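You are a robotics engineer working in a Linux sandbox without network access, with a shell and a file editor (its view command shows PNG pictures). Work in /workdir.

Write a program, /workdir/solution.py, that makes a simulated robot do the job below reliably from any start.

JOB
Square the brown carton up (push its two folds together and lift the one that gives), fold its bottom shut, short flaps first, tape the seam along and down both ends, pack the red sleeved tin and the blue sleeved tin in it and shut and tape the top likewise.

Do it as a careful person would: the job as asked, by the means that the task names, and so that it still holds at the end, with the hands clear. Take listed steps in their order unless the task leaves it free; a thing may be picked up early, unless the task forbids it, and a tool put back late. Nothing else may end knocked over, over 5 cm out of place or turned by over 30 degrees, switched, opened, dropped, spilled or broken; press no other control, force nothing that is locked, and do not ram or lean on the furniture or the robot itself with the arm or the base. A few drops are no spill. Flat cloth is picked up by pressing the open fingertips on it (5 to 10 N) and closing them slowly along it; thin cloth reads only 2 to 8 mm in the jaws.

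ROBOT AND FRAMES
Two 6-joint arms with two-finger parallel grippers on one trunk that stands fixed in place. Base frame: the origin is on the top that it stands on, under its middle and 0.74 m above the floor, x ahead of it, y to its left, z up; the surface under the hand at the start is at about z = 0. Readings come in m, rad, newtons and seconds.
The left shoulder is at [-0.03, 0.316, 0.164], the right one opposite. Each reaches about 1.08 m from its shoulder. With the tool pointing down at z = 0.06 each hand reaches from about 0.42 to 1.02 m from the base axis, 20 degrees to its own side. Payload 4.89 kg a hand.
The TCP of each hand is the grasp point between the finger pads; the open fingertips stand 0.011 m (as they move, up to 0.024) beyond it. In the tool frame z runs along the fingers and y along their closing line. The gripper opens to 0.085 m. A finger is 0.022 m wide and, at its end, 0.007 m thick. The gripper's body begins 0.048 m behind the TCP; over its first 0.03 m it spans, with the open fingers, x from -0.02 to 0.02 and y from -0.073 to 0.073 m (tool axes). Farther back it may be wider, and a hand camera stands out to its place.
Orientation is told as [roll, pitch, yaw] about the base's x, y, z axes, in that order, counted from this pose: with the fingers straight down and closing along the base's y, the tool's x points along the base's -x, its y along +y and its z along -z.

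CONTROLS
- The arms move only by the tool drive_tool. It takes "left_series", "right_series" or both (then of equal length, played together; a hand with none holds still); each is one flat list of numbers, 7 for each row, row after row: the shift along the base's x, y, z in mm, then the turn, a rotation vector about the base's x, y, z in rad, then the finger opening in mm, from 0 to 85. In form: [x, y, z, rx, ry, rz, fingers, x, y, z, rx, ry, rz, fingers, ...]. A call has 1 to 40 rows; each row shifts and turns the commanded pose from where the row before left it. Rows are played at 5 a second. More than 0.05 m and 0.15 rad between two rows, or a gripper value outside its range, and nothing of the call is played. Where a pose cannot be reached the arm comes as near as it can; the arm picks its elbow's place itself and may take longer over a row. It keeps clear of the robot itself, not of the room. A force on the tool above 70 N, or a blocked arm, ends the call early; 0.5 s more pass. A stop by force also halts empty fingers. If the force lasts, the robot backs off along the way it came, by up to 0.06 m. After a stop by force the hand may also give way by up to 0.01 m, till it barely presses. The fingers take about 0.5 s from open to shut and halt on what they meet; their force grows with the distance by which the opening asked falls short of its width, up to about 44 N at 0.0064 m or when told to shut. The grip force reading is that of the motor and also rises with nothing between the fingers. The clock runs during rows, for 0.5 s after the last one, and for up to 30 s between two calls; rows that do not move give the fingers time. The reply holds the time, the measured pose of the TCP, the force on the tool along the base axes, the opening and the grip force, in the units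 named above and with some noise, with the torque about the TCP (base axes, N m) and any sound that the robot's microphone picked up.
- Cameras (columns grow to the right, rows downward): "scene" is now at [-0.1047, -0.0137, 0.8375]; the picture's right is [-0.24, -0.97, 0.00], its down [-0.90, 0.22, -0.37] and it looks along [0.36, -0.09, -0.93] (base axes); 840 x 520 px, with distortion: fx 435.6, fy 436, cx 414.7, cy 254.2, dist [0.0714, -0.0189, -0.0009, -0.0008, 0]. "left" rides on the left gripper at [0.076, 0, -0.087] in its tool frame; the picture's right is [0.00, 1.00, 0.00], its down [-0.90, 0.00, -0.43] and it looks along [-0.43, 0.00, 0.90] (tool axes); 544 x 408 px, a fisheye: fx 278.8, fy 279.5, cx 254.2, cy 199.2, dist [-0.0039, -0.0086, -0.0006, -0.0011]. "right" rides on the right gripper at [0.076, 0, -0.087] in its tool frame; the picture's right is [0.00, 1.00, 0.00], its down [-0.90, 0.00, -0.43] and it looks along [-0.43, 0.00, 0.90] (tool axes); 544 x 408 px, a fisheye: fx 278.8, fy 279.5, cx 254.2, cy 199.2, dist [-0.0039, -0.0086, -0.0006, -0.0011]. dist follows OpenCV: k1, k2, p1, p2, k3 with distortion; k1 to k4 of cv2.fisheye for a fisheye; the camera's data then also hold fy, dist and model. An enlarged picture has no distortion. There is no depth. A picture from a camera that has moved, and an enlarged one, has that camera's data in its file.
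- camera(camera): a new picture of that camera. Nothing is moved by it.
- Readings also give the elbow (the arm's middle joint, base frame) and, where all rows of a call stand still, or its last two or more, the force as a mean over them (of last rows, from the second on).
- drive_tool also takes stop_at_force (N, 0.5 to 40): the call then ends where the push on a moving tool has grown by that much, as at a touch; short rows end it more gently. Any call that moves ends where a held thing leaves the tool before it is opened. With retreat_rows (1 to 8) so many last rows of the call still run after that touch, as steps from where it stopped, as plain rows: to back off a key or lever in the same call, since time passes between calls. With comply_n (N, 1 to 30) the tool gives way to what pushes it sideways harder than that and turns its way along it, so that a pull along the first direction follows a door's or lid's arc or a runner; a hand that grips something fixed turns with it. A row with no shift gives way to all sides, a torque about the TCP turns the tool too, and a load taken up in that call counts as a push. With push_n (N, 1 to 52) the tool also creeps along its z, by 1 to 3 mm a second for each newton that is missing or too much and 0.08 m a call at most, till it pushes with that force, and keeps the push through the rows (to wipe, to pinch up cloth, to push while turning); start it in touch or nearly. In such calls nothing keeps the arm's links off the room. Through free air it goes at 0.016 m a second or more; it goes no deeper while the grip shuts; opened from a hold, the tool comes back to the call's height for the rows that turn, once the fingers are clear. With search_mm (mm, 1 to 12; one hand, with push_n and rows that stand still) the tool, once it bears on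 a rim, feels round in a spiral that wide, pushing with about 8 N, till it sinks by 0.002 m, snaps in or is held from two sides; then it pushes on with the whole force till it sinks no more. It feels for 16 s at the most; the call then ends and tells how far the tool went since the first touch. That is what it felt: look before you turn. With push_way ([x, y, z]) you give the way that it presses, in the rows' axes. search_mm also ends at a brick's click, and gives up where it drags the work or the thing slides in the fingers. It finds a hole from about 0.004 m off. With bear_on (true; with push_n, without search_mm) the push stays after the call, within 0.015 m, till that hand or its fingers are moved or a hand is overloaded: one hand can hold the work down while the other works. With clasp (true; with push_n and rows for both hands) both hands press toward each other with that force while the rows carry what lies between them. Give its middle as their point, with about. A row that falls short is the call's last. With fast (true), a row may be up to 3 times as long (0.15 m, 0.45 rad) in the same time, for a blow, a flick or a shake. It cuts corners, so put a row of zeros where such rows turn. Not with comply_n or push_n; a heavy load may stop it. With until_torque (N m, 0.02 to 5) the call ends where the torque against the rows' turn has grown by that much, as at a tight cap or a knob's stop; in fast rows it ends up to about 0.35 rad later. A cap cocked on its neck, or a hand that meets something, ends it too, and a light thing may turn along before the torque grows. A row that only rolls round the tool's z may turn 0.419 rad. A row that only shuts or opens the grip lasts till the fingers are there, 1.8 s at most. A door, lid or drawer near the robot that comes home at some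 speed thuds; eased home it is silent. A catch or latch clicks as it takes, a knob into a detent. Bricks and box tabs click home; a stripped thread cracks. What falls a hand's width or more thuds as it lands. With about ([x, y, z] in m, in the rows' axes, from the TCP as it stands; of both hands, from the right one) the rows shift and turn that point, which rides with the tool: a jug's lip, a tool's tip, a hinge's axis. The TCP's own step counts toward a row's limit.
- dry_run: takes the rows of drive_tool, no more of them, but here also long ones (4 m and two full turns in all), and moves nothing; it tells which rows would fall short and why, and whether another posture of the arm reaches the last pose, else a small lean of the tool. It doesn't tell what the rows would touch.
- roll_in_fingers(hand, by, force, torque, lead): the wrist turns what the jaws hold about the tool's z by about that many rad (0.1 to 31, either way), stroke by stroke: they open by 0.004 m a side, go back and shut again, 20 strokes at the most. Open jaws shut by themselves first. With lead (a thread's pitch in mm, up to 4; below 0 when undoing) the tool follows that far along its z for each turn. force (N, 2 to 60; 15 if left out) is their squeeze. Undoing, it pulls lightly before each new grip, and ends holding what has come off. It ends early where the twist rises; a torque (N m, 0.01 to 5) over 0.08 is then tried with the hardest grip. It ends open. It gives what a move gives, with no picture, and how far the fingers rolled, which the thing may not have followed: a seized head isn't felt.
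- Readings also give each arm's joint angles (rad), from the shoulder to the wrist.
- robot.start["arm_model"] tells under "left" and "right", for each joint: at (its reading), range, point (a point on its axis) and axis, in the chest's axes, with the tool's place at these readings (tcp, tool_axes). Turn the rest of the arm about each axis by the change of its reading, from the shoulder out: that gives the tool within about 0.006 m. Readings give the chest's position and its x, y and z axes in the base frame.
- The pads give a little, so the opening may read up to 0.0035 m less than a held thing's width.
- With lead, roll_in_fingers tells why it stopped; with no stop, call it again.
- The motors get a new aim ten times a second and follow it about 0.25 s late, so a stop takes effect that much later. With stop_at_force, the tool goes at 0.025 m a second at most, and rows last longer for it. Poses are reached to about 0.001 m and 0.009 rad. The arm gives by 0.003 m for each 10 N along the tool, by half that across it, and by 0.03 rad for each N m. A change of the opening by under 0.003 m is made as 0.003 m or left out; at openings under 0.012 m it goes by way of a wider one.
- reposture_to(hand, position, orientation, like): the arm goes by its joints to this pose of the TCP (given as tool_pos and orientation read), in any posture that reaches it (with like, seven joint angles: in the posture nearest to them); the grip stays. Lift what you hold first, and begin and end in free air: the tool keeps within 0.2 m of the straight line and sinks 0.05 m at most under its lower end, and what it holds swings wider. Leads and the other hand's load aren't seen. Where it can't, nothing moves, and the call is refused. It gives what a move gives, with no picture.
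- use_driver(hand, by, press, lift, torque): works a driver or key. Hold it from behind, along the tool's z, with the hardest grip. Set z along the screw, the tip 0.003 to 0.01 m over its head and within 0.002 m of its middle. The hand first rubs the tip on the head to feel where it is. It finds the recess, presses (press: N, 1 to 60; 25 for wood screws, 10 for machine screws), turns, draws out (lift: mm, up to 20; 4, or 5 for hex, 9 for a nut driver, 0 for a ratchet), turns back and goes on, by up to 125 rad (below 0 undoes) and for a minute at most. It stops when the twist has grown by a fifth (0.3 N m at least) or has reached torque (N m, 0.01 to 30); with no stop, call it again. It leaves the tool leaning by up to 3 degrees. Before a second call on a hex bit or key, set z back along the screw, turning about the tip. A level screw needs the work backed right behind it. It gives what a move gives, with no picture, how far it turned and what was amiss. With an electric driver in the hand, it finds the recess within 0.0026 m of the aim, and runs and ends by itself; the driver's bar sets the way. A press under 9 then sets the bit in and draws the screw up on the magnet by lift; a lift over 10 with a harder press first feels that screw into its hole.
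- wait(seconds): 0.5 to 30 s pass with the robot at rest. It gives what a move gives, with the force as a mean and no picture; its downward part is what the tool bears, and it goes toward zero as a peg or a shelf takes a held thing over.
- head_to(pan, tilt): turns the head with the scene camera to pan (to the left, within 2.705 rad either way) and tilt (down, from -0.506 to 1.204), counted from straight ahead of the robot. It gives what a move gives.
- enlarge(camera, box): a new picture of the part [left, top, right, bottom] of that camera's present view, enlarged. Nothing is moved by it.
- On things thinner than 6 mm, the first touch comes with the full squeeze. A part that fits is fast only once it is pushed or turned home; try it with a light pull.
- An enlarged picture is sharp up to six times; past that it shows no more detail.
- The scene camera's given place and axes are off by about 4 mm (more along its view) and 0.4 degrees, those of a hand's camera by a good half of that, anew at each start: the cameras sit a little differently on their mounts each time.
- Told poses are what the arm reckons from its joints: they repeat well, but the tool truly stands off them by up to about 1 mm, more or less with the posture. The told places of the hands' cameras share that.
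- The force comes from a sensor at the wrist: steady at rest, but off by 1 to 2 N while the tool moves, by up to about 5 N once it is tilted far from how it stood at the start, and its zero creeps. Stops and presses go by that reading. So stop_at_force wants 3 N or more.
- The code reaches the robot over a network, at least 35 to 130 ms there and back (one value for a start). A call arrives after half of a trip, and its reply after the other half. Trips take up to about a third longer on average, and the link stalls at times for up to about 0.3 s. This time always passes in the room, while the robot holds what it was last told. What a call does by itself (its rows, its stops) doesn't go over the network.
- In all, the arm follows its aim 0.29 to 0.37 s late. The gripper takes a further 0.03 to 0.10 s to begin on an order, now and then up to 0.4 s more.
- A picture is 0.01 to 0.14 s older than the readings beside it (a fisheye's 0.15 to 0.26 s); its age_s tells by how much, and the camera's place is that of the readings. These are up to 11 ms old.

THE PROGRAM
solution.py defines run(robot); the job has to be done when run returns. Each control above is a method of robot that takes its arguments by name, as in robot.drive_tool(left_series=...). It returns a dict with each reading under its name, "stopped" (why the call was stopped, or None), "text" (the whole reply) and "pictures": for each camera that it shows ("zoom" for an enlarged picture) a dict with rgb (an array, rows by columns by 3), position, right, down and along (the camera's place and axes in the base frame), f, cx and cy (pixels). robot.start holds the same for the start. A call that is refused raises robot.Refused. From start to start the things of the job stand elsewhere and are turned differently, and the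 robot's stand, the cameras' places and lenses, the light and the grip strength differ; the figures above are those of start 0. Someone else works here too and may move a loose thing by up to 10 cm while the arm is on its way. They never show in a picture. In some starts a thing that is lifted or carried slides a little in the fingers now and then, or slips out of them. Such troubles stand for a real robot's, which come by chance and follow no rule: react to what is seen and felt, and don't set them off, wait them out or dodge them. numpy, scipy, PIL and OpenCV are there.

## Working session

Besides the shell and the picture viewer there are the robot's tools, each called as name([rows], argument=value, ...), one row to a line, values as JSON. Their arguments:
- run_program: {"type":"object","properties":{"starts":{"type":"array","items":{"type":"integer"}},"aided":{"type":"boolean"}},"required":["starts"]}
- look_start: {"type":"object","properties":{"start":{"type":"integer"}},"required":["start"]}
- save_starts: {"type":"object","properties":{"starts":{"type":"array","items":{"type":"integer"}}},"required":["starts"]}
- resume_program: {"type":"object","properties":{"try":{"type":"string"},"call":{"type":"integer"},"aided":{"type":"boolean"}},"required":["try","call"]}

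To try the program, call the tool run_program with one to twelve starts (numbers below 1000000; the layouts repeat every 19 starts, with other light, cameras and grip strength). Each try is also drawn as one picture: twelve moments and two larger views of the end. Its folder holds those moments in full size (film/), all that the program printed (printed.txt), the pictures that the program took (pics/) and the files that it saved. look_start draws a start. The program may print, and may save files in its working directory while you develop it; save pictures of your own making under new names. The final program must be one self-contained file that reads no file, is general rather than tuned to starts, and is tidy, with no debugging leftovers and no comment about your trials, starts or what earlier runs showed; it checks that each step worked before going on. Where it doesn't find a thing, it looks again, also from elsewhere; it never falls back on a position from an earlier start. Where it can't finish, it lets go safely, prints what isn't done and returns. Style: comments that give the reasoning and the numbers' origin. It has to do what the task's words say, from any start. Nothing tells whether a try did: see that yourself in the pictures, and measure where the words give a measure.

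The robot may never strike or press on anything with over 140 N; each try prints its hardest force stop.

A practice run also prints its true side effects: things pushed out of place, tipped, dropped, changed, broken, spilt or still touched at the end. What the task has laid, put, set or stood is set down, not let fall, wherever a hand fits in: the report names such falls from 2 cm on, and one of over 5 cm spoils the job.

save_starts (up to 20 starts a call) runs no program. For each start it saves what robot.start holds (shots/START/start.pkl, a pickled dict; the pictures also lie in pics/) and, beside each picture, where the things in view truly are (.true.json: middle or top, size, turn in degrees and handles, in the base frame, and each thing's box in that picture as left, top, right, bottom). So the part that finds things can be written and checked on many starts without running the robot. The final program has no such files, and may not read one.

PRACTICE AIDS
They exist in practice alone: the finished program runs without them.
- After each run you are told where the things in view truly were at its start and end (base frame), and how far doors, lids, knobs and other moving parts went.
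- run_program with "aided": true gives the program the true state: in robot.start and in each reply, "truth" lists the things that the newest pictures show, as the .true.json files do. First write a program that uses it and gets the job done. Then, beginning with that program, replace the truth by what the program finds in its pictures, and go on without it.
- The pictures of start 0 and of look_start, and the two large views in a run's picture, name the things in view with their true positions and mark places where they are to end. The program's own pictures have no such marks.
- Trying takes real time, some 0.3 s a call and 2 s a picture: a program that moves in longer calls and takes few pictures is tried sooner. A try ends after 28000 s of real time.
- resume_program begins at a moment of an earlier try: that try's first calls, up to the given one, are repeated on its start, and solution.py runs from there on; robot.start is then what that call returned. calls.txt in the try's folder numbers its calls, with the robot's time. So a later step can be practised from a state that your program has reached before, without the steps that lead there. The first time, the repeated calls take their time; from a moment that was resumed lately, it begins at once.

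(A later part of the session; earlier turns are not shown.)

```bash
cd /workdir; W=200 dev/l.sh 087_start40 6 6 | sed -n 12,150p | cut -c1-200
```

```text
  rooms [2]
173 hand_picture:1256/wait:570 t=565 |l p[289,385,503] F[0.3,-0.6,3.2] M[-0.11,0.25,0.09] w0.0 |r p[217,-1004,112] F[0.0,-0.9,-1.9] M[0.13,-0.13,0.16] w50.0
174 loose_thing:1316/hand_picture:1260 t=565 camera right
  find gun (271 -960 16.5) 0.52 true (268 -961 17.0)
  again gun (271 -960 16.4) 0.52 was (269 -968 18.0) true (268 -961 17.0)
175 tape:2381/pick:2048 t=567 |r p[217,-994,80] F[0.0,-1.2,-2.0] M[0.15,-0.14,0.19] w50.0
176 tape:2381/pick:2049 t=570 |r p[217,-995,32] F[0.2,-1.3,-1.8] M[0.17,-0.1,0.2] w50.0
177 pick:2050/grip:567 t=572 |r p[217,-995,33] F[0.5,-0.9,-1.5] M[0.1,-0.09,0.21] w21.8
178 tape:2382/lift:2060 t=576 |r p[347,-956,253] F[-0.8,-0.7,-4.4] M[-0.03,0.0,-0.05] w21.8
  rooms [9]
181 tape:2417/hold_down:2405 t=595 |l p[344,-528,195] F[0.7,2.4,8.0] M[-0.17,-0.02,0.15] w85.5
182 hold_down:2406/press:578 t=596 |l p[345,-528,194] F[-0.4,2.6,8.6] M[-0.15,-0.06,0.24] w85.5
183 hold_down:2406/press:578 t=598 |l p[345,-528,193] F[-0.3,0.3,11.6] M[-0.23,0.1,0.22] w85.5
184 hold_down:2406/press:578 t=599 |l p[345,-528,193] F[0.4,2.5,13.2] M[-0.24,0.11,0.2] w85.5
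185 hold_down:2406/press:578 t=600 |l p[345,-528,193] F[0.2,2.4,13.4] M[-0.22,0.1,0.22] w85.5
186 tape:2418 t=603 |r p[491,-400,332] F[0.7,1.1,-4.0] M[-0.25,0.1,0.12] w21.8
187 tape:2422/stroke:2398 t=605 |r p[474,-418,334] F[4.5,4.4,-3.7] M[0.36,-0.69,0.17] w21.8 H:rip
      roller [-112.7    0.   128.2] F [-5.   0.1  0.3]
188 tape:2422/stroke:2398 t=607 |r p[473,-418,355] F[3.9,4.2,-4.5] M[0.48,-0.69,0.08] w21.8 H:rip
189 stroke:2399/press:578 t=609 |r p[472,-419,355] F[5.0,5.0,-3.9] M[0.59,-0.8,0.14] w22.6
      roller [-112.    -0.6  149.7] F [-5.8 -0.   0.1]
190 tape:2422/stroke:2398 t=611 |r p[472,-419,380] F[4.3,5.0,-3.2] M[0.59,-0.8,0.1] w22.6 H:rip
      roller [-111.8   -0.4  174.1] F [-5.3 -0.5  0.8]
191 tape:2424 t=614 |r p[462,-427,400] F[0.7,1.4,-3.8] M[-0.29,0.08,0.12] w21.8 H:rip
192 tape:2425/stroke:2398 t=616 |r p[464,-426,393] F[-0.1,1.0,-3.4] M[-0.28,-0.01,0.04] w21.8
193 stroke:2399/press:578 t=618 |r p[464,-426,393] F[0.1,2.0,6.2] M[-0.28,0.07,0.07] w21.8
      roller [-93.   -1.  188.1] F [-0.2 -1.1 10.2]
194 tape:2425/stroke:2398 t=621 |r p[431,-456,393] F[1.0,1.8,5.5] M[-0.15,-0.14,0.08] w21.8 H:rip
      roller [-68.4   0.7 187.9] F [-0.7 -0.3  9.5]
195 tape:2429 t=622 |l p[344,-528,264] F[0.0,1.8,-1.0] M[-0.29,-0.05,-0.07] w85.1
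198 tape:2431/stroke:2398 t=647 |r p[399,-485,392] F[0.6,2.2,5.0] M[-0.03,-0.27,0.06] w21.8 H:rip,rip
199 stroke:2399/press:578 t=648 |r p[400,-485,392] F[0.5,2.1,9.8] M[-0.09,-0.19,0.12] w21.8
200 stroke:2399/press:578 t=650 |r p[400,-485,392] F[1.0,1.6,6.4] M[-0.08,-0.24,0.07] w21.8
      roller [-47.7   1.2 188.1] F [-0.6 -0.2 10.4]
201 tape:2431/stroke:2398 t=653 |r p[355,-524,385] F[1.1,2.2,4.6] M[0.02,-0.35,0.11] w21.8 H:rip
202 stroke:2399/press:578 t=655 |r p[355,-524,385] F[1.1,2.1,4.9] M[-0.01,-0.35,0.12] w21.8
      roller [-17.8   0.  187.7] F [-1.  -0.5  8.9]
203 tape:2431/stroke:2398 t=659 |r p[305,-570,375] F[1.0,2.5,5.7] M[0.33,-0.61,0.09] w21.8 H:rip,rip,rip
      roller [ 22.1   0.4 188. ] F [-1.2 -0.8  9.7]
204 tape:2431/stroke:2398 t=663 |r p[255,-614,361] F[1.3,2.4,3.9] M[0.36,-0.57,0.09] w21.8 H:rip,rip
      roller [ 62.2  -0.3 187.7] F [-1.3 -0.6  7.9]
  rooms [27]
206 tape:2434/hold_down:2405 t=672 |l p[441,-439,197] F[0.2,2.5,2.9] M[-0.54,0.31,0.11] w65.1
207 hold_down:2406/press:578 t=674 |l p[441,-439,197] F[0.3,3.0,7.7] M[-0.68,0.32,0.13] w65.5
208 hold_down:2406/press:578 t=675 |l p[441,-439,197] F[-0.1,3.1,9.7] M[-0.67,0.31,0.15] w65.9
209 hold_down:2406/press:578 t=677 |l p[441,-439,197] F[-0.3,2.9,11.3] M[-0.67,0.34,0.15] w65.9
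210 tape:2436 t=684 |r p[192,-672,320] F[0.6,1.4,-4.5] M[-0.35,0.25,0.12] w21.8 H:rip,rip
211 tape:2439/stroke:2398 t=686 |r p[199,-665,322] F[-0.7,0.6,-4.8] M[-0.4,0.31,0.03] w21.8
212 stroke:2399/press:578 t=687 |r p[201,-664,323] F[-0.6,-0.1,-4.6] M[-0.48,0.43,0.15] w21.8
213 stroke:2399/press:578 t=689 |r p[202,-663,323] F[-1.8,-1.1,-4.1] M[-0.63,0.51,0.09] w21.8
      roller [113.1  -0.7 165.4] F [3.5 0.2 0.4]
214 tape:2439/stroke:2398 t=690 |r p[204,-662,325] F[-3.2,-2.3,-4.3] M[-0.72,0.76,0.18] w21.8 H:rip
      roller [111.8  -0.  166. ] F [5.3 0.2 0.2]
215 tape:2439/stroke:2398 t=692 |r p[204,-662,307] F[-3.0,-2.0,-3.7] M[-0.81,0.75,0.17] w21.8 H:rip
      roller [112.2  -0.3 148.3] F [5.  0.1 0.8]
216 tape:2439/stroke:2398 t=694 |r p[204,-662,287] F[-3.3,-2.3,-3.7] M[-0.83,0.76,0.19] w21.8 H:rip
      roller [112.2  -0.7 128.5] F [5.4 0.1 0.8]
217 tape:2441 t=696 |r p[212,-655,295] F[-2.9,-1.7,-4.6] M[-0.67,0.7,0.13] w21.8
218 tape:2441 t=697 |r p[216,-651,299] F[-2.6,-2.1,-3.7] M[-0.77,0.74,0.27] w21.8 H:snap
219 tape:2444 t=698 |r p[187,-676,295] F[0.5,1.0,-4.3] M[-0.32,0.23,0.08] w21.8
220 tape:2445 t=700 |l p[442,-439,245] F[0.6,2.6,-3.6] M[-0.62,0.28,0.07] w65.1 STOP stopped in row 3 (left hand): the held thing left the tool; the commanded pose is now the 
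221 tape:2445 t=701 |l p[442,-439,268] F[0.4,2.2,-4.1] M[-0.64,0.3,0.06] w65.1
224 put:2078/lower:584 t=712 |r p[345,-962,202] F[-0.6,-0.2,-3.2] M[-0.06,-0.01,-0.01] w21.8
225 tape:2447/put:2080 t=716 |r p[216,-1004,32] F[-0.6,-1.1,-2.1] M[0.07,0.08,0.15] w21.8
226 open:2065/grip:567 t=718 |r p[215,-1005,31] F[0.0,-0.8,-1.7] M[0.12,-0.12,0.17] w50.7
227 put:2081/leave:2071 t=720 |r p[216,-1004,112] F[0.0,-1.0,-1.9] M[0.13,-0.13,0.16] w50.7
  again gun (269 -978 18.3) 0.53 was (269 -968 18.0) true -
  find_box (384 -502 -135.7) up-1 [66, 66, 90, 90] a90 err(2 -4 -0.7) 0.78
  BOX (382 -503 -135.4) up-1 [66, 66, 90, 90] a90 err(0 -5 -0.4) 
  TAPE (-1, 0) False
  rooms [12, 15]
  find_box (302 -381 -171.8) up-1 [66, 66, 90, 90] a90 err(-80 117 -36.8) 0.43
234 steer:2213/clasp:2284 t=745 |l p[480,-402,162] F[-0.1,1.0,-1.9] M[-0.27,0.02,0.01] w60.3 |r p[281,-603,166] F[0.2,-0.7,-0.4] M[0.1,0.03,0.08] w0.0
235 steer:2213/clasp:2289 t=747 |l p[467,-416,162] F[1.9,3.4,-2.5] M[-0.31,0.01,0.0] w60.3 |r p[295,-590,166] F[-1.9,-2.6,-1.1] M[0.08,-0.02,0.05] w0.0
236 steer:2213/clasp:2304 t=751 |l p[454,-392,174] F[2.0,3.3,-2.9] M[-0.21,-0.02,-0.1] w60.3 |r p[283,-567,178] F[-2.0,-3.5,-1.2] M[0.09,0.01,0.06] w0.0
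237 steer:2213/clasp:2304 t=753 |l p[467,-379,162] F[-0.5,0.7,-2.2] M[-0.26,-0.03,0.04] w60.3 |r p[269,-580,167] F[0.8,-0.2,-1.0] M[0.06,0.09,0.07] w0.0
238 steer:2213/clasp:2304 t=754 |l p[481,-364,182] F[-0.1,0.6,-2.2] M[-0.25,0.0,0.01] w60.3 |r p[255,-594,187] F[0.2,-0.2,-1.3] M[0.09,-0.01,0.05] w0.0
  find_box (370 -482 -133.7) up-1 [66, 66, 90, 90] a90 err(1 -3 -0.7) 0.76
  BOX (369 -484 -133.4) up-1 [66, 66, 90, 90] a90 err(-0 -5 -0.4) 
  TAPE (-1, 0) False
  rooms [38]
244 hand_picture:1256/wait:570 t=779 |l p[290,384,502] F[0.1,-0.6,2.9] M[-0.1,0.21,0.08] w60.3 |r p[251,-1002,106] F[-0.5,-0.3,-0.2] M[0.08,-0.07,-0.02] w49.6
245 loose_thing:1316/hand_picture:1260 t=779 camera right
  find gun (269 -969 17.6) 0.48 true (267 -970 18.0)
  again gun (269 -969 17.7) 0.48 was (269 -978 18.3) true (267 -970 18.0)
246 move_gun:2109/pick:2048 t=781 |r p[240,-997,76] F[-1.0,0.1,0.1] M[0.02,-0.18,0.0] w49.6
247 move_gun:2109/pick:2049 t=784 |r p[224,-1003,31] F[-0.6,-0.5,-0.1] M[0.09,-0.1,-0.03] w49.6
248 pick:2050/grip:567 t=785 |r p[223,-1003,32] F[-0.8,-0.8,0.1] M[0.1,-0.01,0.0] w21.8
249 fetch_gun:2134/move_gun:2112 t=797 |r p[237,-886,32] F[1.2,0.8,1.4] M[0.19,-0.05,0.12] w21.8
250 open:2065/grip:567 t=798 |r p[237,-886,32] F[0.2,-0.2,-0.4] M[0.05,0.04,0.01] w50.7
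251 move_gun:2113/leave:2071 t=800 |r p[237,-915,106] F[-0.1,0.3,-0.3] M[-0.03,-0.01,-0.01] w50.7
  again gun (255 -950 -89.1) 0.53 was (255 -940 -90.0) true -
  find_box (370 -482 -133.7) up-1 [66, 66, 90, 90] a90 err(1 -3 -0.7) 0.76
  BOX (369 -484 -133.1) up-1 [66, 66, 90, 90] a90 err(-0 -5 -0.1) 
  TAPE (-1, 0) False
  rooms [22]
256 hand_picture:1256/wait:570 t=814 |l p[290,384,502] F[0.2,-0.6,3.1] M[-0.14,0.22,0.09] w60.3 |r p[237,-888,112] F[-1.9,-1.8,-2.0] M[0.03,-0.19,0.2] w50.7
257 loose_thing:1316/hand_picture:1260 t=814 camera right
  find gun (255 -941 -89.7) 0.45 true (255 -937 -89.0)
  again gun (255 -941 -89.7) 0.45 was (255 -950 -89.1) true (255 -937 -89.0)
258 tape:2381/pick:2048 t=816 |r p[237,-879,80] F[-1.8,-1.6,-2.3] M[-0.04,-0.18,0.21] w50.7
259 tape:2381/pick:2049 t=818 |r p[237,-879,32] F[-2.0,-1.7,-2.0] M[0.03,-0.2,0.22] w50.7
260 pick:2050/grip:567 t=820 |r p[237,-879,32] F[-2.3,-1.6,-1.9] M[0.01,-0.27,0.21] w21.8
261 tape:2382/lift:2060 t=825 |r p[237,-1014,253] F[0.1,0.2,-5.0] M[0.16,0.09,0.0] w21.8
  rooms [6]
264 tape:2417/hold_down:2405 t=844 |l p[335,-515,193] F[-0.5,2.4,4.1] M[-0.28,-0.04,-0.02] w85.1
265 hold_down:2406/press:578 t=845 |l p[335,-515,193] F[-0.5,1.3,9.8] M[-0.27,-0.03,0.02] w85.1
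266 hold_down:2406/press:578 t=847 |l p[335,-515,193] F[-0.3,1.2,11.4] M[-0.29,0.0,0.0] w85.1
267 hold_down:2406/press:578 t=848 |l p[335,-515,193] F[-0.4,1.1,14.7] M[-0.26,0.03,0.02] w85.1
268 tape:2418 t=850 |r p[471,-379,332] F[-0.3,1.4,-4.2] M[-0.25,0.03,0.06] w21.8
269 tape:2422/stroke:2398 t=853 |r p[454,-397,333] F[4.6,6.1,-4.0] M[0.63,-0.78,-0.01] w21.8 H:rip
270 stroke:2399/press:578 t=854 |r p[455,-395,334] F[3.7,5.0,-4.4] M[0.42,-0.63,0.01] w21.8
      roller [-116.8   -1.4  128.1] F [-5.4  0.5 -0.2]
271 tape:2422/stroke:2398 t=857 |r p[455,-396,355] F[3.6,4.9,-5.3] M[0.51,-0.65,-0.04] w21.8 H:rip
      roller [-116.4   -1.2  150. ] F [-5.2  0.5 -1.1]
272 tape:2422/stroke:2398 t=859 |r p[455,-396,379] F[3.2,4.3,-3.6] M[0.38,-0.55,-0.01] w21.8 H:rip
273 stroke:2399/press:578 t=860 |r p[454,-397,380] F[4.2,5.4,-2.9] M[0.63,-0.72,-0.03] w21.8
      roller [-115.9   -1.7  174.6] F [-6.   0.5  1.3]
274 tape:2424 t=864 |r p[446,-404,402] F[-0.2,1.3,-4.0] M[-0.25,0.01,0.06] w21.8 H:rip
275 tape:2425/stroke:2398 t=865 |r p[448,-404,394] F[-0.3,1.3,-3.9] M[-0.27,-0.01,0.05] w21.8
276 stroke:2399/press:578 t=867 |r p[447,-403,393] F[-0.1,2.2,3.7] M[-0.3,0.01,0.1] w21.8
277 stroke:2399/press:578 t=868 |r p[447,-403,393] F[0.0,2.5,8.5] M[-0.27,0.03,0.08] w21.8
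278 stroke:2399/press:578 t=870 |r p[448,-403,393] F[-0.1,2.5,6.1] M[-0.24,0.12,0.1] w21.8
      roller [-99.5  -2.2 188. ] F [-0.9 -0.6 10.3]
279 tape:2425/stroke:2398 t=873 |r p[418,-436,393] F[1.1,2.3,5.2] M[-0.14,-0.17,0.12] w21.8 H:rip
280 stroke:2399/press:578 t=875 |r p[418,-436,393] F[1.2,2.4,5.1] M[-0.15,-0.17,0.13] w21.8
281 stroke:2399/press:578 t=876 |r p[418,-436,393] F[0.8,2.3,5.4] M[-0.15,-0.21,0.09] w21.8
      roller [-74.4  -0.9 188. ] F [-1.4  0.2  9.6]
282 tape:2429 t=878 |l p[335,-515,265] F[0.0,2.0,-1.4] M[-0.35,-0.04,-0.08] w85.1
285 tape:2431/stroke:2398 t=897 |r p[388,-466,391] F[0.8,2.4,8.1] M[0.1,-0.37,0.07] w21.8 H:rip
      roller [-55.7  -1.5 188.1] F [-1.5  0.1 12.3]
286 tape:2431/stroke:2398 t=900 |r p[348,-509,385] F[1.2,2.5,6.2] M[0.1,-0.51,0.1] w21.8 H:rip,rip
      roller [-25.9  -1.8 187.8] F [-1.8  0.3 10.4]
287 tape:2431/stroke:2398 t=904 |r p[302,-558,375] F[0.6,2.8,3.5] M[0.21,-0.41,0.1] w21.8 H:rip,rip,rip
288 stroke:2399/press:578 t=906 |r p[301,-559,374] F[1.0,2.6,4.5] M[0.14,-0.51,0.09] w21.8
      roller [ 15.   -1.5 187.7] F [-1.8  0.1  8.7]
289 tape:2431/stroke:2398 t=910 |r p[256,-606,360] F[1.7,2.6,4.6] M[0.48,-0.61,0.15] w21.8 H:rip,rip
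      roller [ 54.4  -2.8 187.6] F [-2.2  0.6  8.8]
  rooms [30]
```

View /workdir/runs/087_start40/film.png

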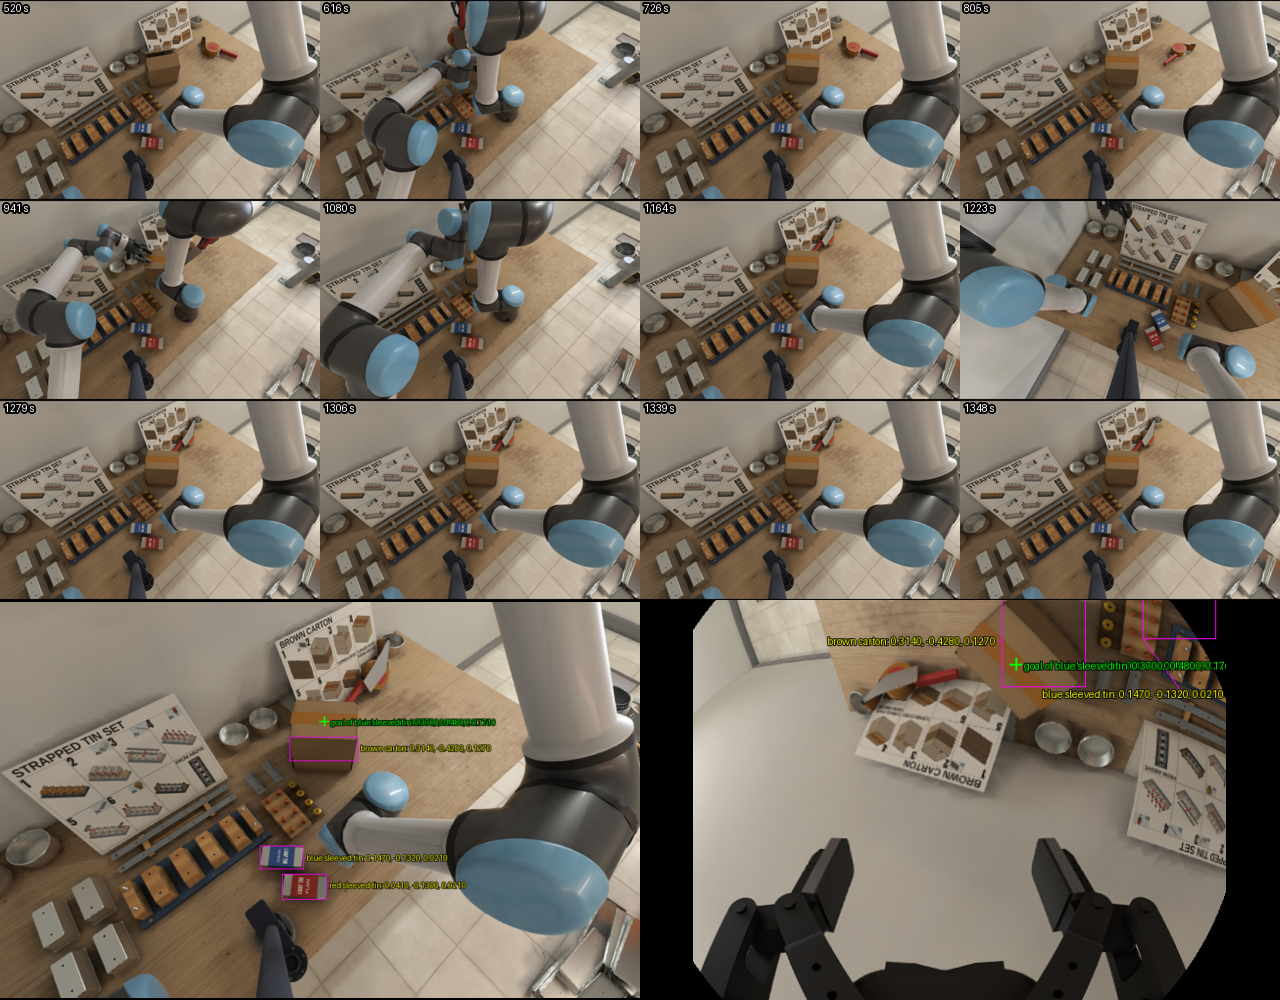

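```bash
cd /workdir; W=200 dev/l.sh 087_start40 6 6 | sed -n 150,260p | grep -v roller | grep -v 'stroke:23' | cut -c1-200; grep -n "def tape_is_on\|def is_taped\|def taped\|def tape_on\|def shows_tape" src/*.py
```

```text
  rooms [30]
291 tape:2434/hold_down:2405 t=919 |l p[427,-423,198] F[0.0,3.1,2.8] M[-0.61,0.48,0.12] w65.5
292 hold_down:2406/press:578 t=920 |l p[427,-423,197] F[0.1,3.4,6.3] M[-0.63,0.56,0.12] w65.5
293 hold_down:2406/press:578 t=922 |l p[427,-423,197] F[-0.3,3.1,10.4] M[-0.56,0.58,0.07] w65.9
294 tape:2436 t=929 |r p[197,-668,319] F[0.4,2.1,-5.1] M[-0.33,0.24,0.13] w21.8 H:rip,rip
300 tape:2441 t=939 |r p[213,-652,294] F[-3.1,-1.2,-5.4] M[-0.78,0.7,0.01] w22.6
301 tape:2441 t=940 |r p[218,-648,298] F[-3.2,-1.5,-5.1] M[-0.81,0.77,0.06] w22.6
302 tape:2441 t=941 |r p[222,-643,302] F[-4.8,-3.6,-3.7] M[-0.76,0.75,-0.06] w22.6 H:snap
303 tape:2444 t=943 |r p[196,-669,297] F[0.9,2.2,-5.0] M[-0.34,0.27,0.18] w22.6
304 tape:2445 t=944 |l p[427,-423,244] F[0.8,2.9,-4.4] M[-0.66,0.41,0.09] w65.1 STOP stopped in row 3 (left hand): the held thing left the tool; the commanded pose is now the 
305 tape:2445 t=945 |l p[426,-422,268] F[0.7,3.0,-4.6] M[-0.72,0.43,0.1] w65.1
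308 put:2078/lower:584 t=957 |r p[238,-1023,202] F[-0.1,0.1,-4.0] M[0.15,0.08,0.01] w21.8
309 tape:2447/put:2080 t=961 |r p[236,-887,32] F[-1.9,-1.9,-3.3] M[-0.44,0.02,0.18] w21.8
310 open:2065/grip:567 t=963 |r p[236,-888,33] F[-2.2,-1.4,-2.4] M[-0.05,-0.22,0.23] w50.7
311 put:2081/leave:2071 t=964 |r p[236,-888,112] F[-2.1,-1.1,-2.5] M[-0.1,-0.2,0.22] w50.7
  again gun (253 -960 -89.1) 0.53 was (255 -950 -89.1) true -
  find_box (372 -483 -133.6) up-1 [66, 66, 90, 90] a90 err(2 -3 -0.6) 0.76
  BOX (371 -486 -133.9) up-1 [66, 66, 90, 90] a90 err(1 -6 -0.9) 
  TAPE (-1, 0) False
  rooms [24]
316 hand_picture:1256/wait:570 t=981 |l p[290,385,503] F[-0.2,-0.3,3.1] M[-0.15,0.2,0.01] w65.1 |r p[234,-898,112] F[-1.9,-1.4,-2.1] M[-0.01,-0.19,0.22] w50.7
317 loose_thing:1316/hand_picture:1260 t=981 camera right
  find gun (254 -951 -90.1) 0.46 true (254 -947 -90.0)
  again gun (254 -950 -90.1) 0.45 was (253 -960 -89.1) true (254 -947 -90.0)
318 tape:2381/pick:2048 t=983 |r p[237,-887,80] F[-1.9,-1.3,-2.6] M[-0.07,-0.19,0.21] w50.3
319 tape:2381/pick:2049 t=986 |r p[236,-888,32] F[-2.0,-1.5,-2.3] M[-0.02,-0.19,0.23] w50.3
320 pick:2050/grip:567 t=988 |r p[236,-888,32] F[-2.1,-0.7,-1.9] M[-0.05,-0.25,0.2] w21.8
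321 tape:2382/lift:2060 t=993 |r p[236,-1023,253] F[0.0,0.4,-4.4] M[0.12,0.1,-0.01] w21.8
  rooms [7]
324 tape:2417/hold_down:2405 t=1012 |l p[336,-519,194] F[-0.1,0.6,5.8] M[-0.24,0.06,-0.01] w85.1
325 hold_down:2406/press:578 t=1013 |l p[336,-518,194] F[0.0,0.7,9.3] M[-0.21,0.09,-0.02] w85.1
326 hold_down:2406/press:578 t=1015 |l p[336,-518,194] F[0.2,0.7,11.9] M[-0.29,0.12,-0.04] w85.5
327 hold_down:2406/press:578 t=1016 |l p[336,-518,193] F[0.0,0.7,13.7] M[-0.27,0.13,-0.01] w85.5
328 tape:2418 t=1018 |r p[474,-383,332] F[-0.2,1.6,-4.5] M[-0.25,0.03,0.07] w21.8
334 tape:2424 t=1032 |r p[451,-409,401] F[0.2,1.4,-4.3] M[-0.26,0.07,0.08] w21.8 H:rip
337 tape:2429 t=1038 |l p[336,-519,264] F[-0.3,1.1,-1.3] M[-0.29,-0.1,-0.03] w85.1
338 tape:2430/fold_back:654 t=1065 |l p[316,-501,430] F[-0.3,1.0,-1.8] M[-0.34,-0.09,-0.02] w85.1 REACH roached as far as the arm can: row 18 (row 18: the arm would meet the other arm; short by 0.006 
339 open:2065/grip:567 t=1066 |l p[316,-501,430] F[-0.5,1.7,-1.5] M[-0.35,-0.1,0.0] w85.1
  find_box (369 -481 -135.5) up-1 [66, 66, 90, 90] a90 err(-1 -1 -2.5) 0.43
341 let_go:2029/withdraw:597 t=1072 |l p[316,-501,430] F[-0.3,1.7,-1.5] M[-0.36,-0.1,-0.02] w85.1 |r p[421,-441,397] F[0.8,2.6,6.0] M[-0.21,0.03,0.16] w21.8 REACH pproached as far as the arm can: row 
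  !!TROUBLE ('the right arm fell short',) let_go:2029 withdraw:597 drive:557
342 travel:630/fold_back:654 t=1079 |l p[316,-501,430] F[-0.5,1.9,-1.4] M[-0.35,-0.1,0.0] w85.1 REACH roached as far as the arm can: row 1 (row 1: the arm would meet the other arm; short by 0.012 m an
343 open:2065/grip:567 t=1080 |l p[316,-501,430] F[-0.1,1.7,-1.6] M[-0.37,-0.08,-0.04] w85.1
  find_box (369 -481 -135.5) up-1 [66, 66, 90, 90] a90 err(-1 -1 -2.5) 0.43
345 let_go:2029/withdraw:597 t=1085 |l p[316,-501,430] F[-0.4,1.8,-1.4] M[-0.34,-0.09,-0.02] w85.1 |r p[421,-441,397] F[0.9,2.3,2.8] M[-0.17,0.06,0.15] w21.8 REACH pproached as far as the arm can: row
  !!TROUBLE ('the right arm fell short',) let_go:2029 withdraw:597 drive:557
346 travel:630/fold_back:654 t=1091 |l p[316,-501,430] F[-0.4,1.6,-1.8] M[-0.39,-0.1,-0.01] w85.1 REACH roached as far as the arm can: row 1 (row 1: the arm would meet the other arm; short by 0.012 m 
347 open:2065/grip:567 t=1093 |l p[316,-501,430] F[-0.1,1.7,-1.6] M[-0.37,-0.08,-0.05] w85.1
  find_box (369 -481 -135.5) up-1 [66, 66, 90, 90] a90 err(-1 -1 -2.5) 0.42
349 let_go:2029/withdraw:597 t=1097 |l p[316,-501,430] F[-0.3,1.4,-1.4] M[-0.32,-0.09,-0.03] w85.1 |r p[421,-441,397] F[0.5,2.4,3.0] M[-0.21,0.02,0.13] w21.8 REACH pproached as far as the arm can: row
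  !!TROUBLE ('the right arm fell short',) let_go:2029 withdraw:597 drive:557
351 put:2077/travel:635 t=1114 |r p[235,-1023,250] F[0.1,0.0,-4.3] M[0.18,0.11,0.02] w21.8 H:rip,snap
352 put:2078/lower:584 t=1117 |r p[236,-1024,203] F[0.1,-0.1,-4.3] M[0.18,0.11,0.02] w21.8
353 let_go:2034/put:2080 t=1121 |r p[236,-889,34] F[-1.2,-0.9,-3.2] M[-0.22,0.0,0.27] w21.8
354 open:2065/grip:567 t=1123 |r p[236,-889,33] F[-1.7,-1.5,-1.9] M[0.01,-0.16,0.2] w50.7
355 put:2081/leave:2071 t=1124 |r p[236,-889,113] F[-2.1,-1.5,-2.3] M[-0.03,-0.2,0.2] w50.7
  again gun (253 -964 -89.4) 0.53 was (254 -950 -90.1) true -
  find_box (371 -483 -133.7) up-1 [66, 66, 90, 90] a90 err(1 -3 -0.7) 0.76
  BOX (370 -485 -133.5) up-1 [66, 66, 90, 90] a90 err(-0 -5 -0.5) 
  TAPE (-1, 0) False
  rooms [23]
360 hand_picture:1256/wait:570 t=1141 |l p[290,385,502] F[0.4,-0.6,2.6] M[-0.08,0.19,0.07] w85.1 |r p[235,-902,112] F[-1.5,-1.5,-1.7] M[0.04,-0.14,0.17] w50.7
361 loose_thing:1316/hand_picture:1260 t=1141 camera right
  find gun (253 -954 -90.5) 0.44 true (253 -951 -90.0)
  again gun (253 -954 -90.6) 0.44 was (253 -964 -89.4) true (253 -951 -90.0)
362 tape:2381/pick:2048 t=1142 |r p[236,-892,80] F[-1.9,-1.8,-2.2] M[0.01,-0.17,0.2] w50.7
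363 tape:2381/pick:2049 t=1145 |r p[236,-892,32] F[-1.8,-1.7,-2.1] M[0.02,-0.16,0.2] w50.7
364 pick:2050/grip:567 t=1147 |r p[236,-892,32] F[-1.7,-1.6,-1.7] M[-0.03,-0.25,0.24] w21.8
365 tape:2382/lift:2060 t=1152 |r p[234,-1027,252] F[-0.6,0.0,-4.9] M[0.18,0.01,-0.02] w21.8
366 tape:2410/travel:635 t=1155 |r p[388,-885,315] F[0.1,0.1,-0.9] M[0.01,0.01,0.02] w0.0 STOP stopped in row 6 (right hand): the held thing left the tool; the commanded pose is now the
367 open:2065/grip:567 t=1156 |l p[290,385,502] F[-0.1,-0.5,2.4] M[-0.07,0.14,0.05] w85.1
368 open:2065/grip:567 t=1158 |r p[388,-885,314] F[0.0,0.2,-0.6] M[-0.01,0.0,0.02] w15.9
  find_box (373 -482 -133.2) up-1 [66, 66, 90, 90] a90 err(3 -2 -0.2) 0.52
370 let_go:2029/withdraw:597 t=1160 |l p[290,385,502] F[-0.1,-0.6,2.7] M[-0.08,0.16,0.06] w85.1 |r p[388,-885,315] F[0.0,0.0,-0.6] M[0.0,-0.01,0.02] w15.9
  find_box (372 -483 -133.2) up-1 [66, 66, 90, 90] a90 err(2 -3 -0.2) 0.76
  BOX (370 -485 -133.3) up-1 [66, 66, 90, 90] a90 err(0 -5 -0.3) 
  TAPE (-1, 0) False
  find gun (20 -103 -72.3) 0.42 true -
  find gun (16 -102 -59.2) 0.42 true -
  find gun (15 -100 -59.2) 0.43 true -
380 hand_picture:1256/wait:570 t=1176 |l p[540,-30,360] F[0.2,0.4,-0.8] M[-0.07,0.0,0.0] w85.1 |r p[273,-387,634] F[-1.2,-1.8,-2.8] M[0.06,-0.26,0.22] w15.9
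381 views:1269/hand_picture:1260 t=1176 camera left
  find gun (0 0 0.0) 0.00 true -
384 hand_picture:1256/wait:570 t=1183 |l p[290,385,502] F[0.2,-0.7,2.6] M[-0.07,0.17,0.06] w85.1 |r p[400,-450,360] F[-0.4,-0.3,-0.5] M[0.06,-0.04,0.01] w15.9
385 views:1269/hand_picture:1260 t=1183 camera right
  find gun (502 -747 91.6) 0.28 true -
387 hand_picture:1256/wait:570 t=1187 |l p[290,385,502] F[0.0,-0.5,2.4] M[-0.08,0.15,0.04] w85.1 |r p[300,-700,360] F[0.0,-0.4,-0.5] M[0.06,0.01,0.01] w15.9
388 views:1269/hand_picture:1260 t=1187 camera right
  find gun (511 -724 127.5) 0.35 true (499 -831 -78.0)
391 hand_picture:1256/wait:570 t=1194 |l p[200,80,361] F[0.5,0.2,-1.1] M[-0.03,0.06,0.01] w85.1 |r p[272,-387,634] F[-1.0,-2.2,-3.0] M[0.08,-0.25,0.23] w15.9
src/d_see.py:263:def shows_tape(picture, box, *stretches):
```

```bash
cd /workdir; grep -n "tape" src/d_see.py | head -30; grep -n "TAPE" -B8 -A6 dev/spy.py | head -60
```

```text
6:RED = np.array([1, -1.7, 0.7])      # about 1 more on sleeve and gun than on wood, card or tape
162:        self.fallen = Outline(*self.edges(colour, 0.052, 0.022, 0.045))   # it tapers, so both show about this face
263:def shows_tape(picture, box, *stretches):
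264:    """Whether tape lies all along these stretches of the standing box: the seam (0) and the end walls (-1, 1)."""
63-_fb=find_box
64-def find_box(picture,shapes,*c):
65-    r=_fb(picture,shapes,*c); log('  find_box',_showbox(r[0]),'%.2f'%r[1]); return r
66-_wrap(Eyes,'box',lambda r,*a: log('  BOX',_showbox(r[0]),_flaps()))
67-_wrap(Eyes,'tins_in',lambda r,*a: log('  TINS IN',r,[(k[:4],t['centre'],t['yaw']) for k,t in SPY.new.items() if 'sleeved' in k]))
68-_wrap(Eyes,'grip_on_gun',lambda r,s,a,g: log('  GUN IN HAND roller off',(apply(g@inverse(r),ROLLER)-ROLLER)*1000,'pitch %.1f'%np.degrees(twist(r,g)[1])))
69-_st=shows_tape
70-def shows_tape(p,b,*e):
71:    r=_st(p,b,*e); log('  TAPE',e,r); return r
72-_w=Cell.press
73-def _press(s,arm,direction,*a):
74-    _w(s,arm,direction,*a); j=SPY.job
75-    if len(arm.load): g=j.plan.taping_frame(j.box); log('      roller',np.round(apply(inverse(g)@arm.tool@inverse(j.held[arm.side][1]),ROLLER)*1000,1),'F',np.round(g[:3,:3].T@(arm.force-a[-1]),1))
76-Cell.press=_press
77-_b=Cell.begin
```

```bash
cd /workdir; sed -n 258,300p src/d_see.py; grep -n "shows_tape" src/*.py; grep -n "def is_sealed" -A40 src/e_job.py | head -80
```

```text
        if k > 1 or max(box.folded[2:]) < 30:   # folded long flaps hide the short ones
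            box = best_shape(picture, lambda angle: box.but(folded=box.folded[:k] + (angle,) + box.folded[k + 1:]), box.folded[k], range(-15, 79, 3))
    return box


def shows_tape(picture, box, *stretches):
    """Whether tape lies all along these stretches of the standing box: the seam (0) and the end walls (-1, 1)."""
    for end in stretches:
        if end:
            line = [[end * OUTER[0], 0, box.top() - depth] for depth in sweep(0.008, 0.04, 0.004)]
        else:
            line = [[along, 0, box.top()] for along in sweep(-0.09, 0.09, 0.01)]
        colours, seen = picture.sample(apply(box.ground(), np.array(line) + np.array([[0 * Y], [0.045 * Y], [-0.045 * Y]])), 0.002)
        bare = (colours[1:].mean(0) - colours[0]) @ BLUE < 0.2   # the card beside it is bluer by about 0.5
        if (bare & (seen.min(0) > 0.95)).mean() > 0.25:
            return False
    return True


# The leaflets are A3 sheets on stands that lean back. Their frame is at the middle of the lower edge.
LEAFLET_HALF_WIDTH, LEAFLET_LENGTH, LEAFLET_SLOPE = 0.21, 0.297, X * sin(27) + Z * cos(27)


def leaflet_outline():
    foot = Y * LEAFLET_HALF_WIDTH
    return Outline(
        (step_of(LIGHT + BLUE, 0.8), straight(-foot, foot, -X, 8)),
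        (step_of(LIGHT + BLUE, 0.8), joined(*[straight(s * foot, s * foot + 0.12 * LEAFLET_SLOPE, s * Y, 3) for s in (1, -1)])))


def leaflet_block(place):
    """The sheet with 2 cm behind it."""
    return place @ pose(0 * Z, axes(LEAFLET_SLOPE, X)) @ pose([0.01, 0, LEAFLET_LENGTH / 2]), np.array([0.01, LEAFLET_HALF_WIDTH, LEAFLET_LENGTH / 2])


OUTLINES = {"gun": gun_outline(), "red tin": TinOutline(RED), "blue tin": TinOutline(BLUE / 1.5), "carton": carton_outline()}
MAP_POINTS = np.insert(MAP_LOW + MAP_STEP * np.moveaxis(np.indices(MAP_SHAPE), 0, -1), 2, 0, -1)


def table_colour(colours, seen):
    """The wood's colour: the median of all that is brownish within the arms' reach."""
    return np.median(colours[(seen > 0.95) & (colours @ BLUE < -0.2) & (norm(MAP_POINTS - [0.3, -0.1, 0]) < 0.6)], 0)

src/d_see.py:263:def shows_tape(picture, box, *stretches):
src/e_job.py:645:        if box.flat_ends != box.shut and shows_tape(close_up, box, -1, 0):
src/e_job.py:648:                if not shows_tape(self.eyes.hand_picture(self.left), box, 1):
```

```bash
cd /workdir; W=200 dev/l.sh 087_start40 6 6 | grep -n "camera\|enlarge" | head; grep -E '^(22[5-9]|23[0-3]) ' runs/087_start40/log.txt | cut -c1-120
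```

```text
14:174 loose_thing:1316/hand_picture:1260 t=565 camera right
94:245 loose_thing:1316/hand_picture:1260 t=779 camera right
109:257 loose_thing:1316/hand_picture:1260 t=814 camera right
180:317 loose_thing:1316/hand_picture:1260 t=981 camera right
233:361 loose_thing:1316/hand_picture:1260 t=1141 camera right
252:381 views:1269/hand_picture:1260 t=1176 camera left
255:385 views:1269/hand_picture:1260 t=1183 camera right
258:388 views:1269/hand_picture:1260 t=1187 camera right
261:392 views:1269/hand_picture:1260 t=1194 camera left
264:395 views:1269/hand_picture:1260 t=1198 camera left
225 tape:2447/put:2080 t=716 |r p[216,-1004,32] F[-0.6,-1.1,-2.1] M[0.07,0.08,0.15] w21.8
226 open:2065/grip:567 t=718 |r p[215,-1005,31] F[0.0,-0.8,-1.7] M[0.12,-0.12,0.17] w50.7
227 put:2081/leave:2071 t=720 |r p[216,-1004,112] F[0.0,-1.0,-1.9] M[0.13,-0.13,0.16] w50.7
228 clear_view:1213/fold_back:654 t=726 |r p[272,-387,634] F[-1.1,-2.1,-1.9] M[0.14,-0.2,0.23] w50.7
229 look:1227/glance:1223 t=726 camera scene
230 box:1338/close_up:1253 t=726 enlarge scene
231 begin:641/travel:635 t=737 |l p[494,-388,182] F[0.2,1.1,-1.9] M[-0.26,0.06,0.01] w60.3
232 begin:641/travel:635 t=742 |r p[267,-618,187] F[0.5,-0.7,-0.3] M[0.1,0.07,0.1] w0.0
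233 notice_move:2005/glance:1223 t=742 camera scene
```

```bash
cd /workdir; sed -n 625,675p src/e_job.py; python dev/pics.py 087_start40 2 760 229 230 2>&1 | tail -2
```

```text
        if self.box and "carton" in self.places:   # has it opened?
            box, score = find_box(picture, [self.box, *self.shapes], self.cell.clutter)
            if score > BOX_FOUND + 0.05 and box.angle > 15:
                self.forget("carton")
            self.set_box(None if "carton" in self.places else box)
        lost = self.missing()
        for name in sorted(self.places, key=lambda name: name != "gun"):
            place, score = find_again(picture, name, self.places)
            if score > FOUND:   # else it is hidden, and a hand's camera will check before it is taken
                self.set_place(name, self.eyes.flat_carton(place) if name == "carton" else place)
            elif name == "carton":
                lost.append(name)
        if self.box:
            self.look_at_box(picture)
        for name, place in self.eyes.find_things(lost, self.places)[0].items() if lost else ():
            self.set_place(name, place)

    def look_at_box(self, picture):
        box, close_up = self.eyes.box(picture, [self.box, *self.shapes])
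        self.set_box(box)
        if box.flat_ends != box.shut and shows_tape(close_up, box, -1, 0):
            with suppress(Trouble):   # without room for a look at the far wall, the rest has to do
                self.cell.begin(self.plan.peeking(box))
                if not shows_tape(self.eyes.hand_picture(self.left), box, 1):
                    return
            self.set_box(Box(box.frame, box.flat_ends))

    def notice_move(self):
        """Look past the arms whether the carton has been moved. If so, note where it seems to be."""
        picture = self.eyes.glance()
        if self.box:
            box, score = find_box(picture, [self.box, *self.shapes], self.cell.clutter, BOX_PLAIN)
            if score > BOX_FOUND + 0.05 and not is_near(box.frame, self.box.frame, 0.016, 7):
                self.set_box(box, self.box, *self.shapes)
                return True
        else:
            place, score = find_again(picture, "carton", self.places)
            if score > FOUND and not is_near(place, self.places["carton"], 0.012, 4):
                self.set_place("carton", place)
                return True

    def check_in_place(self):
        """Someone may have moved the carton while the arms were on their way."""
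        self.eyes.check("carton", self.box.frame if self.box else self.places["carton"], self.notice_move)

    def let_go(self):
        """After a mishap: free the hands, and set down what one of them still holds."""
        cell = self.cell
        for arm in cell.arms:
            arm.aim = arm.tool
            if arm.side not in self.held or not self.holds(arm, self.held[arm.side][0]):
```

View /workdir/v/a.png

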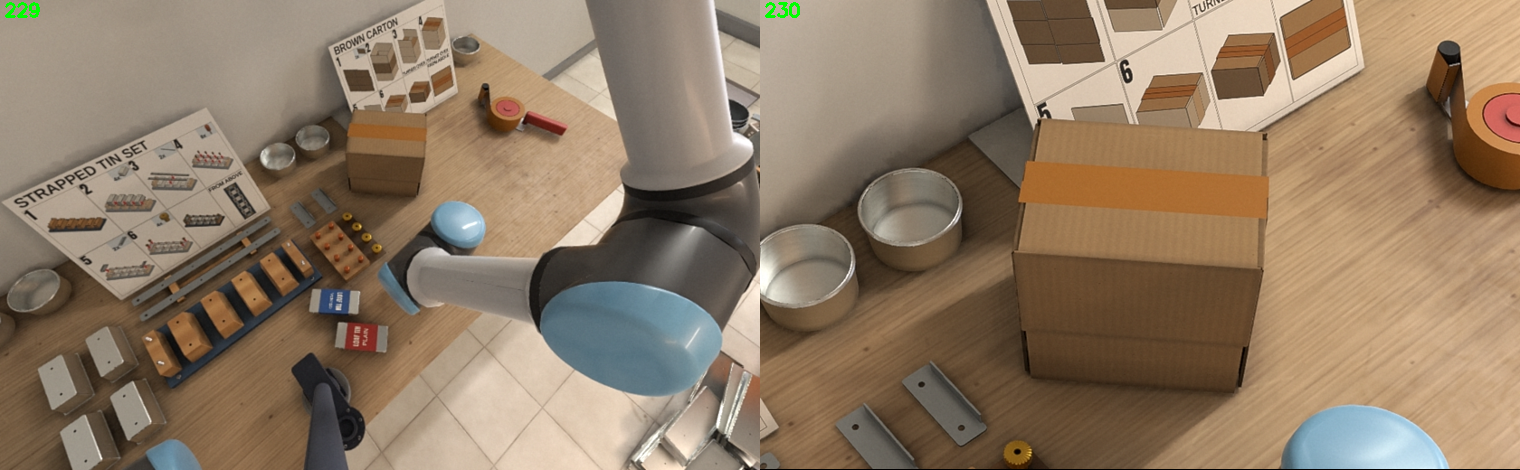

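```bash
cd /workdir; grep -n "def peeking" -A16 src/e_job.py; grep -n "def way_to" -B2 -A75 src/b_arm.py; grep -n "def fold_back" -A12 src/b_arm.py; grep -n "def withdraw" -A14 src/b_arm.py
```

```text
548:    def peeking(self, box):
549-        """A move of the left hand to where its camera sees the box's far end wall."""
550-        moves = [Move([box.ground() @ pose([out, 0, box.top() + up], leaning(X, lean, camera * X))])
551-                 for out, up, lean, camera in product((0.19, 0.16), (0.04, 0.08), (45, 30, 15), (1, -1))]
552-        return self.cell.choose(self.left, moves, self.left.opening)
553-
554-    def packing(self, box, corner):
555-        """The worker's move that lays a tin lengthwise in one of two opposite corners, and then pushes it to the wall.
556-
557-        The knuckles have only 7 mm to either side in the box (14 mm with shut fingers), so the hand goes
558-        in along its middle and then swings about them. Two fingers do not fit beside two tins, so the
559-        tins lie staggered and are held near their outer ends.
560-        """
561-        ground = box.ground() @ on_table(0, 0, 90 + 90 * corner)
562-        tool, rim = pose(Z * 2 * CARD) @ PACKING_GRIPS[0], box.top() - CARD + FLAP
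563-        knuckles = drawn_back(tool, 0.095)[:3, 3]
564-        poses = [ground @ pose([-out, aside, height]) @ placed(knuckles, knuckles, turn(X, swing)) @ tool for out, aside, swing, height in (
341-            self.drive(paths, 0.015)
342-
343:    def way_to(self, arm, goal, opening):
344-        """Tool poses that take an arm through free air to the joint angles `goal`."""
345-        other = self.other(arm).balls()
346-
347-        def clearance(joints):
348-            balls, own = arm.body(joints, max(opening, arm.width), arm.load)
349-            room = np.stack([self.room_at(balls), balls[..., 2] - balls[..., 3]])[..., BALL_COUNTS[0]:]   # from things, and from the table
350-            room[..., np.argmax(BALL_PART == FINGERS) - BALL_COUNTS[0]:] -= 0.008   # the fingertips outreach their balls, and a load may slide
351-            # A wrist over its own base would leave the first joint's angle open for the controller.
352-            reach = (UPPER_ARM * np.sin(joints[:, 1]) + FOREARM * np.sin(joints[:, 1] + joints[:, 2])
353-                     + WRIST * np.cos(joints[:, 1] + joints[:, 2] - joints[:, 3]))
354-            # In some attitudes the controller stops the gripper as much as 45 mm from the other arm's links.
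355-            passing = ball_distance(balls[:, np.flatnonzero(BALL_PART >= LINKS)], other[np.flatnonzero(BALL_PART < LINKS)], 0.1) - 0.045
356-            return np.column_stack([passing, room[0], own, room_between(balls, other), reach - 0.05, room[1]])
357-
358-        if clearance(goal[None])[0, 1:-len(arm.load) or None].min() < -0.025:   # the table holds up a load that would hang lower
359-            raise Trouble(f"the {arm.side} arm's goal is not free")
360-        corners = find_path(clearance, arm.joints, goal, np.full(6, 0.7), 0.018)
361-        poses = [arm.tool]
362-        for a, b in zip(corners, corners[1:]):
363-            joints = np.linspace(a, b, int(np.abs(b - a).max() / 0.01) + 2)
364-            fine, paces = arm.shape(joints)[0], np.clip(clearance(joints).min(1) / 0.025, 0.4, 1)   # slower where it is tight
365-            for this, following, pace in zip(fine, fine[1:], paces):
366-                if (apart(poses[-1], following) > pace * np.array([0.044, 0.135])).any():
367-                    poses.append(this)
368-            poses += [fine[-1]] * 2   # a still row keeps the arm from cutting the corner
369-        return poses[1:]
370-
371-    def travel(self, arm, goal, opening=None, staying=None):
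372-        """Go through free air to a tool pose. The other arm makes way first, unless it is staying."""
373-        if staying is None:
374-            self.fold_back(self.other(arm))
375-        arm.opening = arm.opening if opening is None else opening
376-        poses = self.way_to(arm, arm.solve(goal)[0], arm.opening)
377-        # Counting the rows from where the tool is, rather than from its aim, cancels the arm's sag.
378-        arm.aim = arm.tool
379-        self.drive({arm: poses[:-1] + [goal]})
380-        arm.aim = arm.tool
381-
382-    def begin(self, *moves, staying=None):
383-        """Bring the hands to the first poses of their moves."""
384-        for move in moves:
385-            self.travel(move.arm, move.poses[0], move.opening, staying)
386-            staying = move.arm
387-
388-    def play(self, moves, first, last, *pace, **options):
389-        """Drive the poses from `first` up to `last` of one move, or of two together."""
390-        self.drive({move.arm: move.poses[first:last] for move in moves}, *pace, **options)
391-
392-    def fold_back(self, *arms):
393-        """Take arms out of the way and out of the scene camera's view."""
394-        for arm in sorted(arms, key=lambda arm: -arm.tool[2, 3]):
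395-            if np.abs(arm.joints - arm.folded_back)[:5].max() > 0.1:
396-                poses = self.way_to(arm, arm.folded_back, arm.opening)
397-                arm.aim = arm.tool
398-                self.drive({arm: poses})
399-
400-
392:    def fold_back(self, *arms):
393-        """Take arms out of the way and out of the scene camera's view."""
394-        for arm in sorted(arms, key=lambda arm: -arm.tool[2, 3]):
395-            if np.abs(arm.joints - arm.folded_back)[:5].max() > 0.1:
396-                poses = self.way_to(arm, arm.folded_back, arm.opening)
397-                arm.aim = arm.tool
398-                self.drive({arm: poses})
399-
400-
333:    def withdraw(self):
334-        """Take the hands off whatever they are at: steep or loaded ones straight up, others back along themselves."""
335-        paths = {}
336-        for arm in self.arms:
337-            way = Z if len(arm.load) or arm.tool[2, 2] < -cos(20) else -arm.tool[:3, 2]
338-            moves = [Move([pose(way * distance) @ arm.aim]) for distance in (0, 0.04, 0.08, 0.14, 0.2)]
339-            paths[arm] = moves[np.minimum(self.rate(arm, moves, arm.width, arm.load, beside=NO_LOAD), PLENTY).argmax()].poses
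340-        with suppress(Trouble):   # what counts is that the way on is found from wherever they get to
341-            self.drive(paths, 0.015)
342-
343-    def way_to(self, arm, goal, opening):
344-        """Tool poses that take an arm through free air to the joint angles `goal`."""
345-        other = self.other(arm).balls()
346-
347-        def clearance(joints):
```

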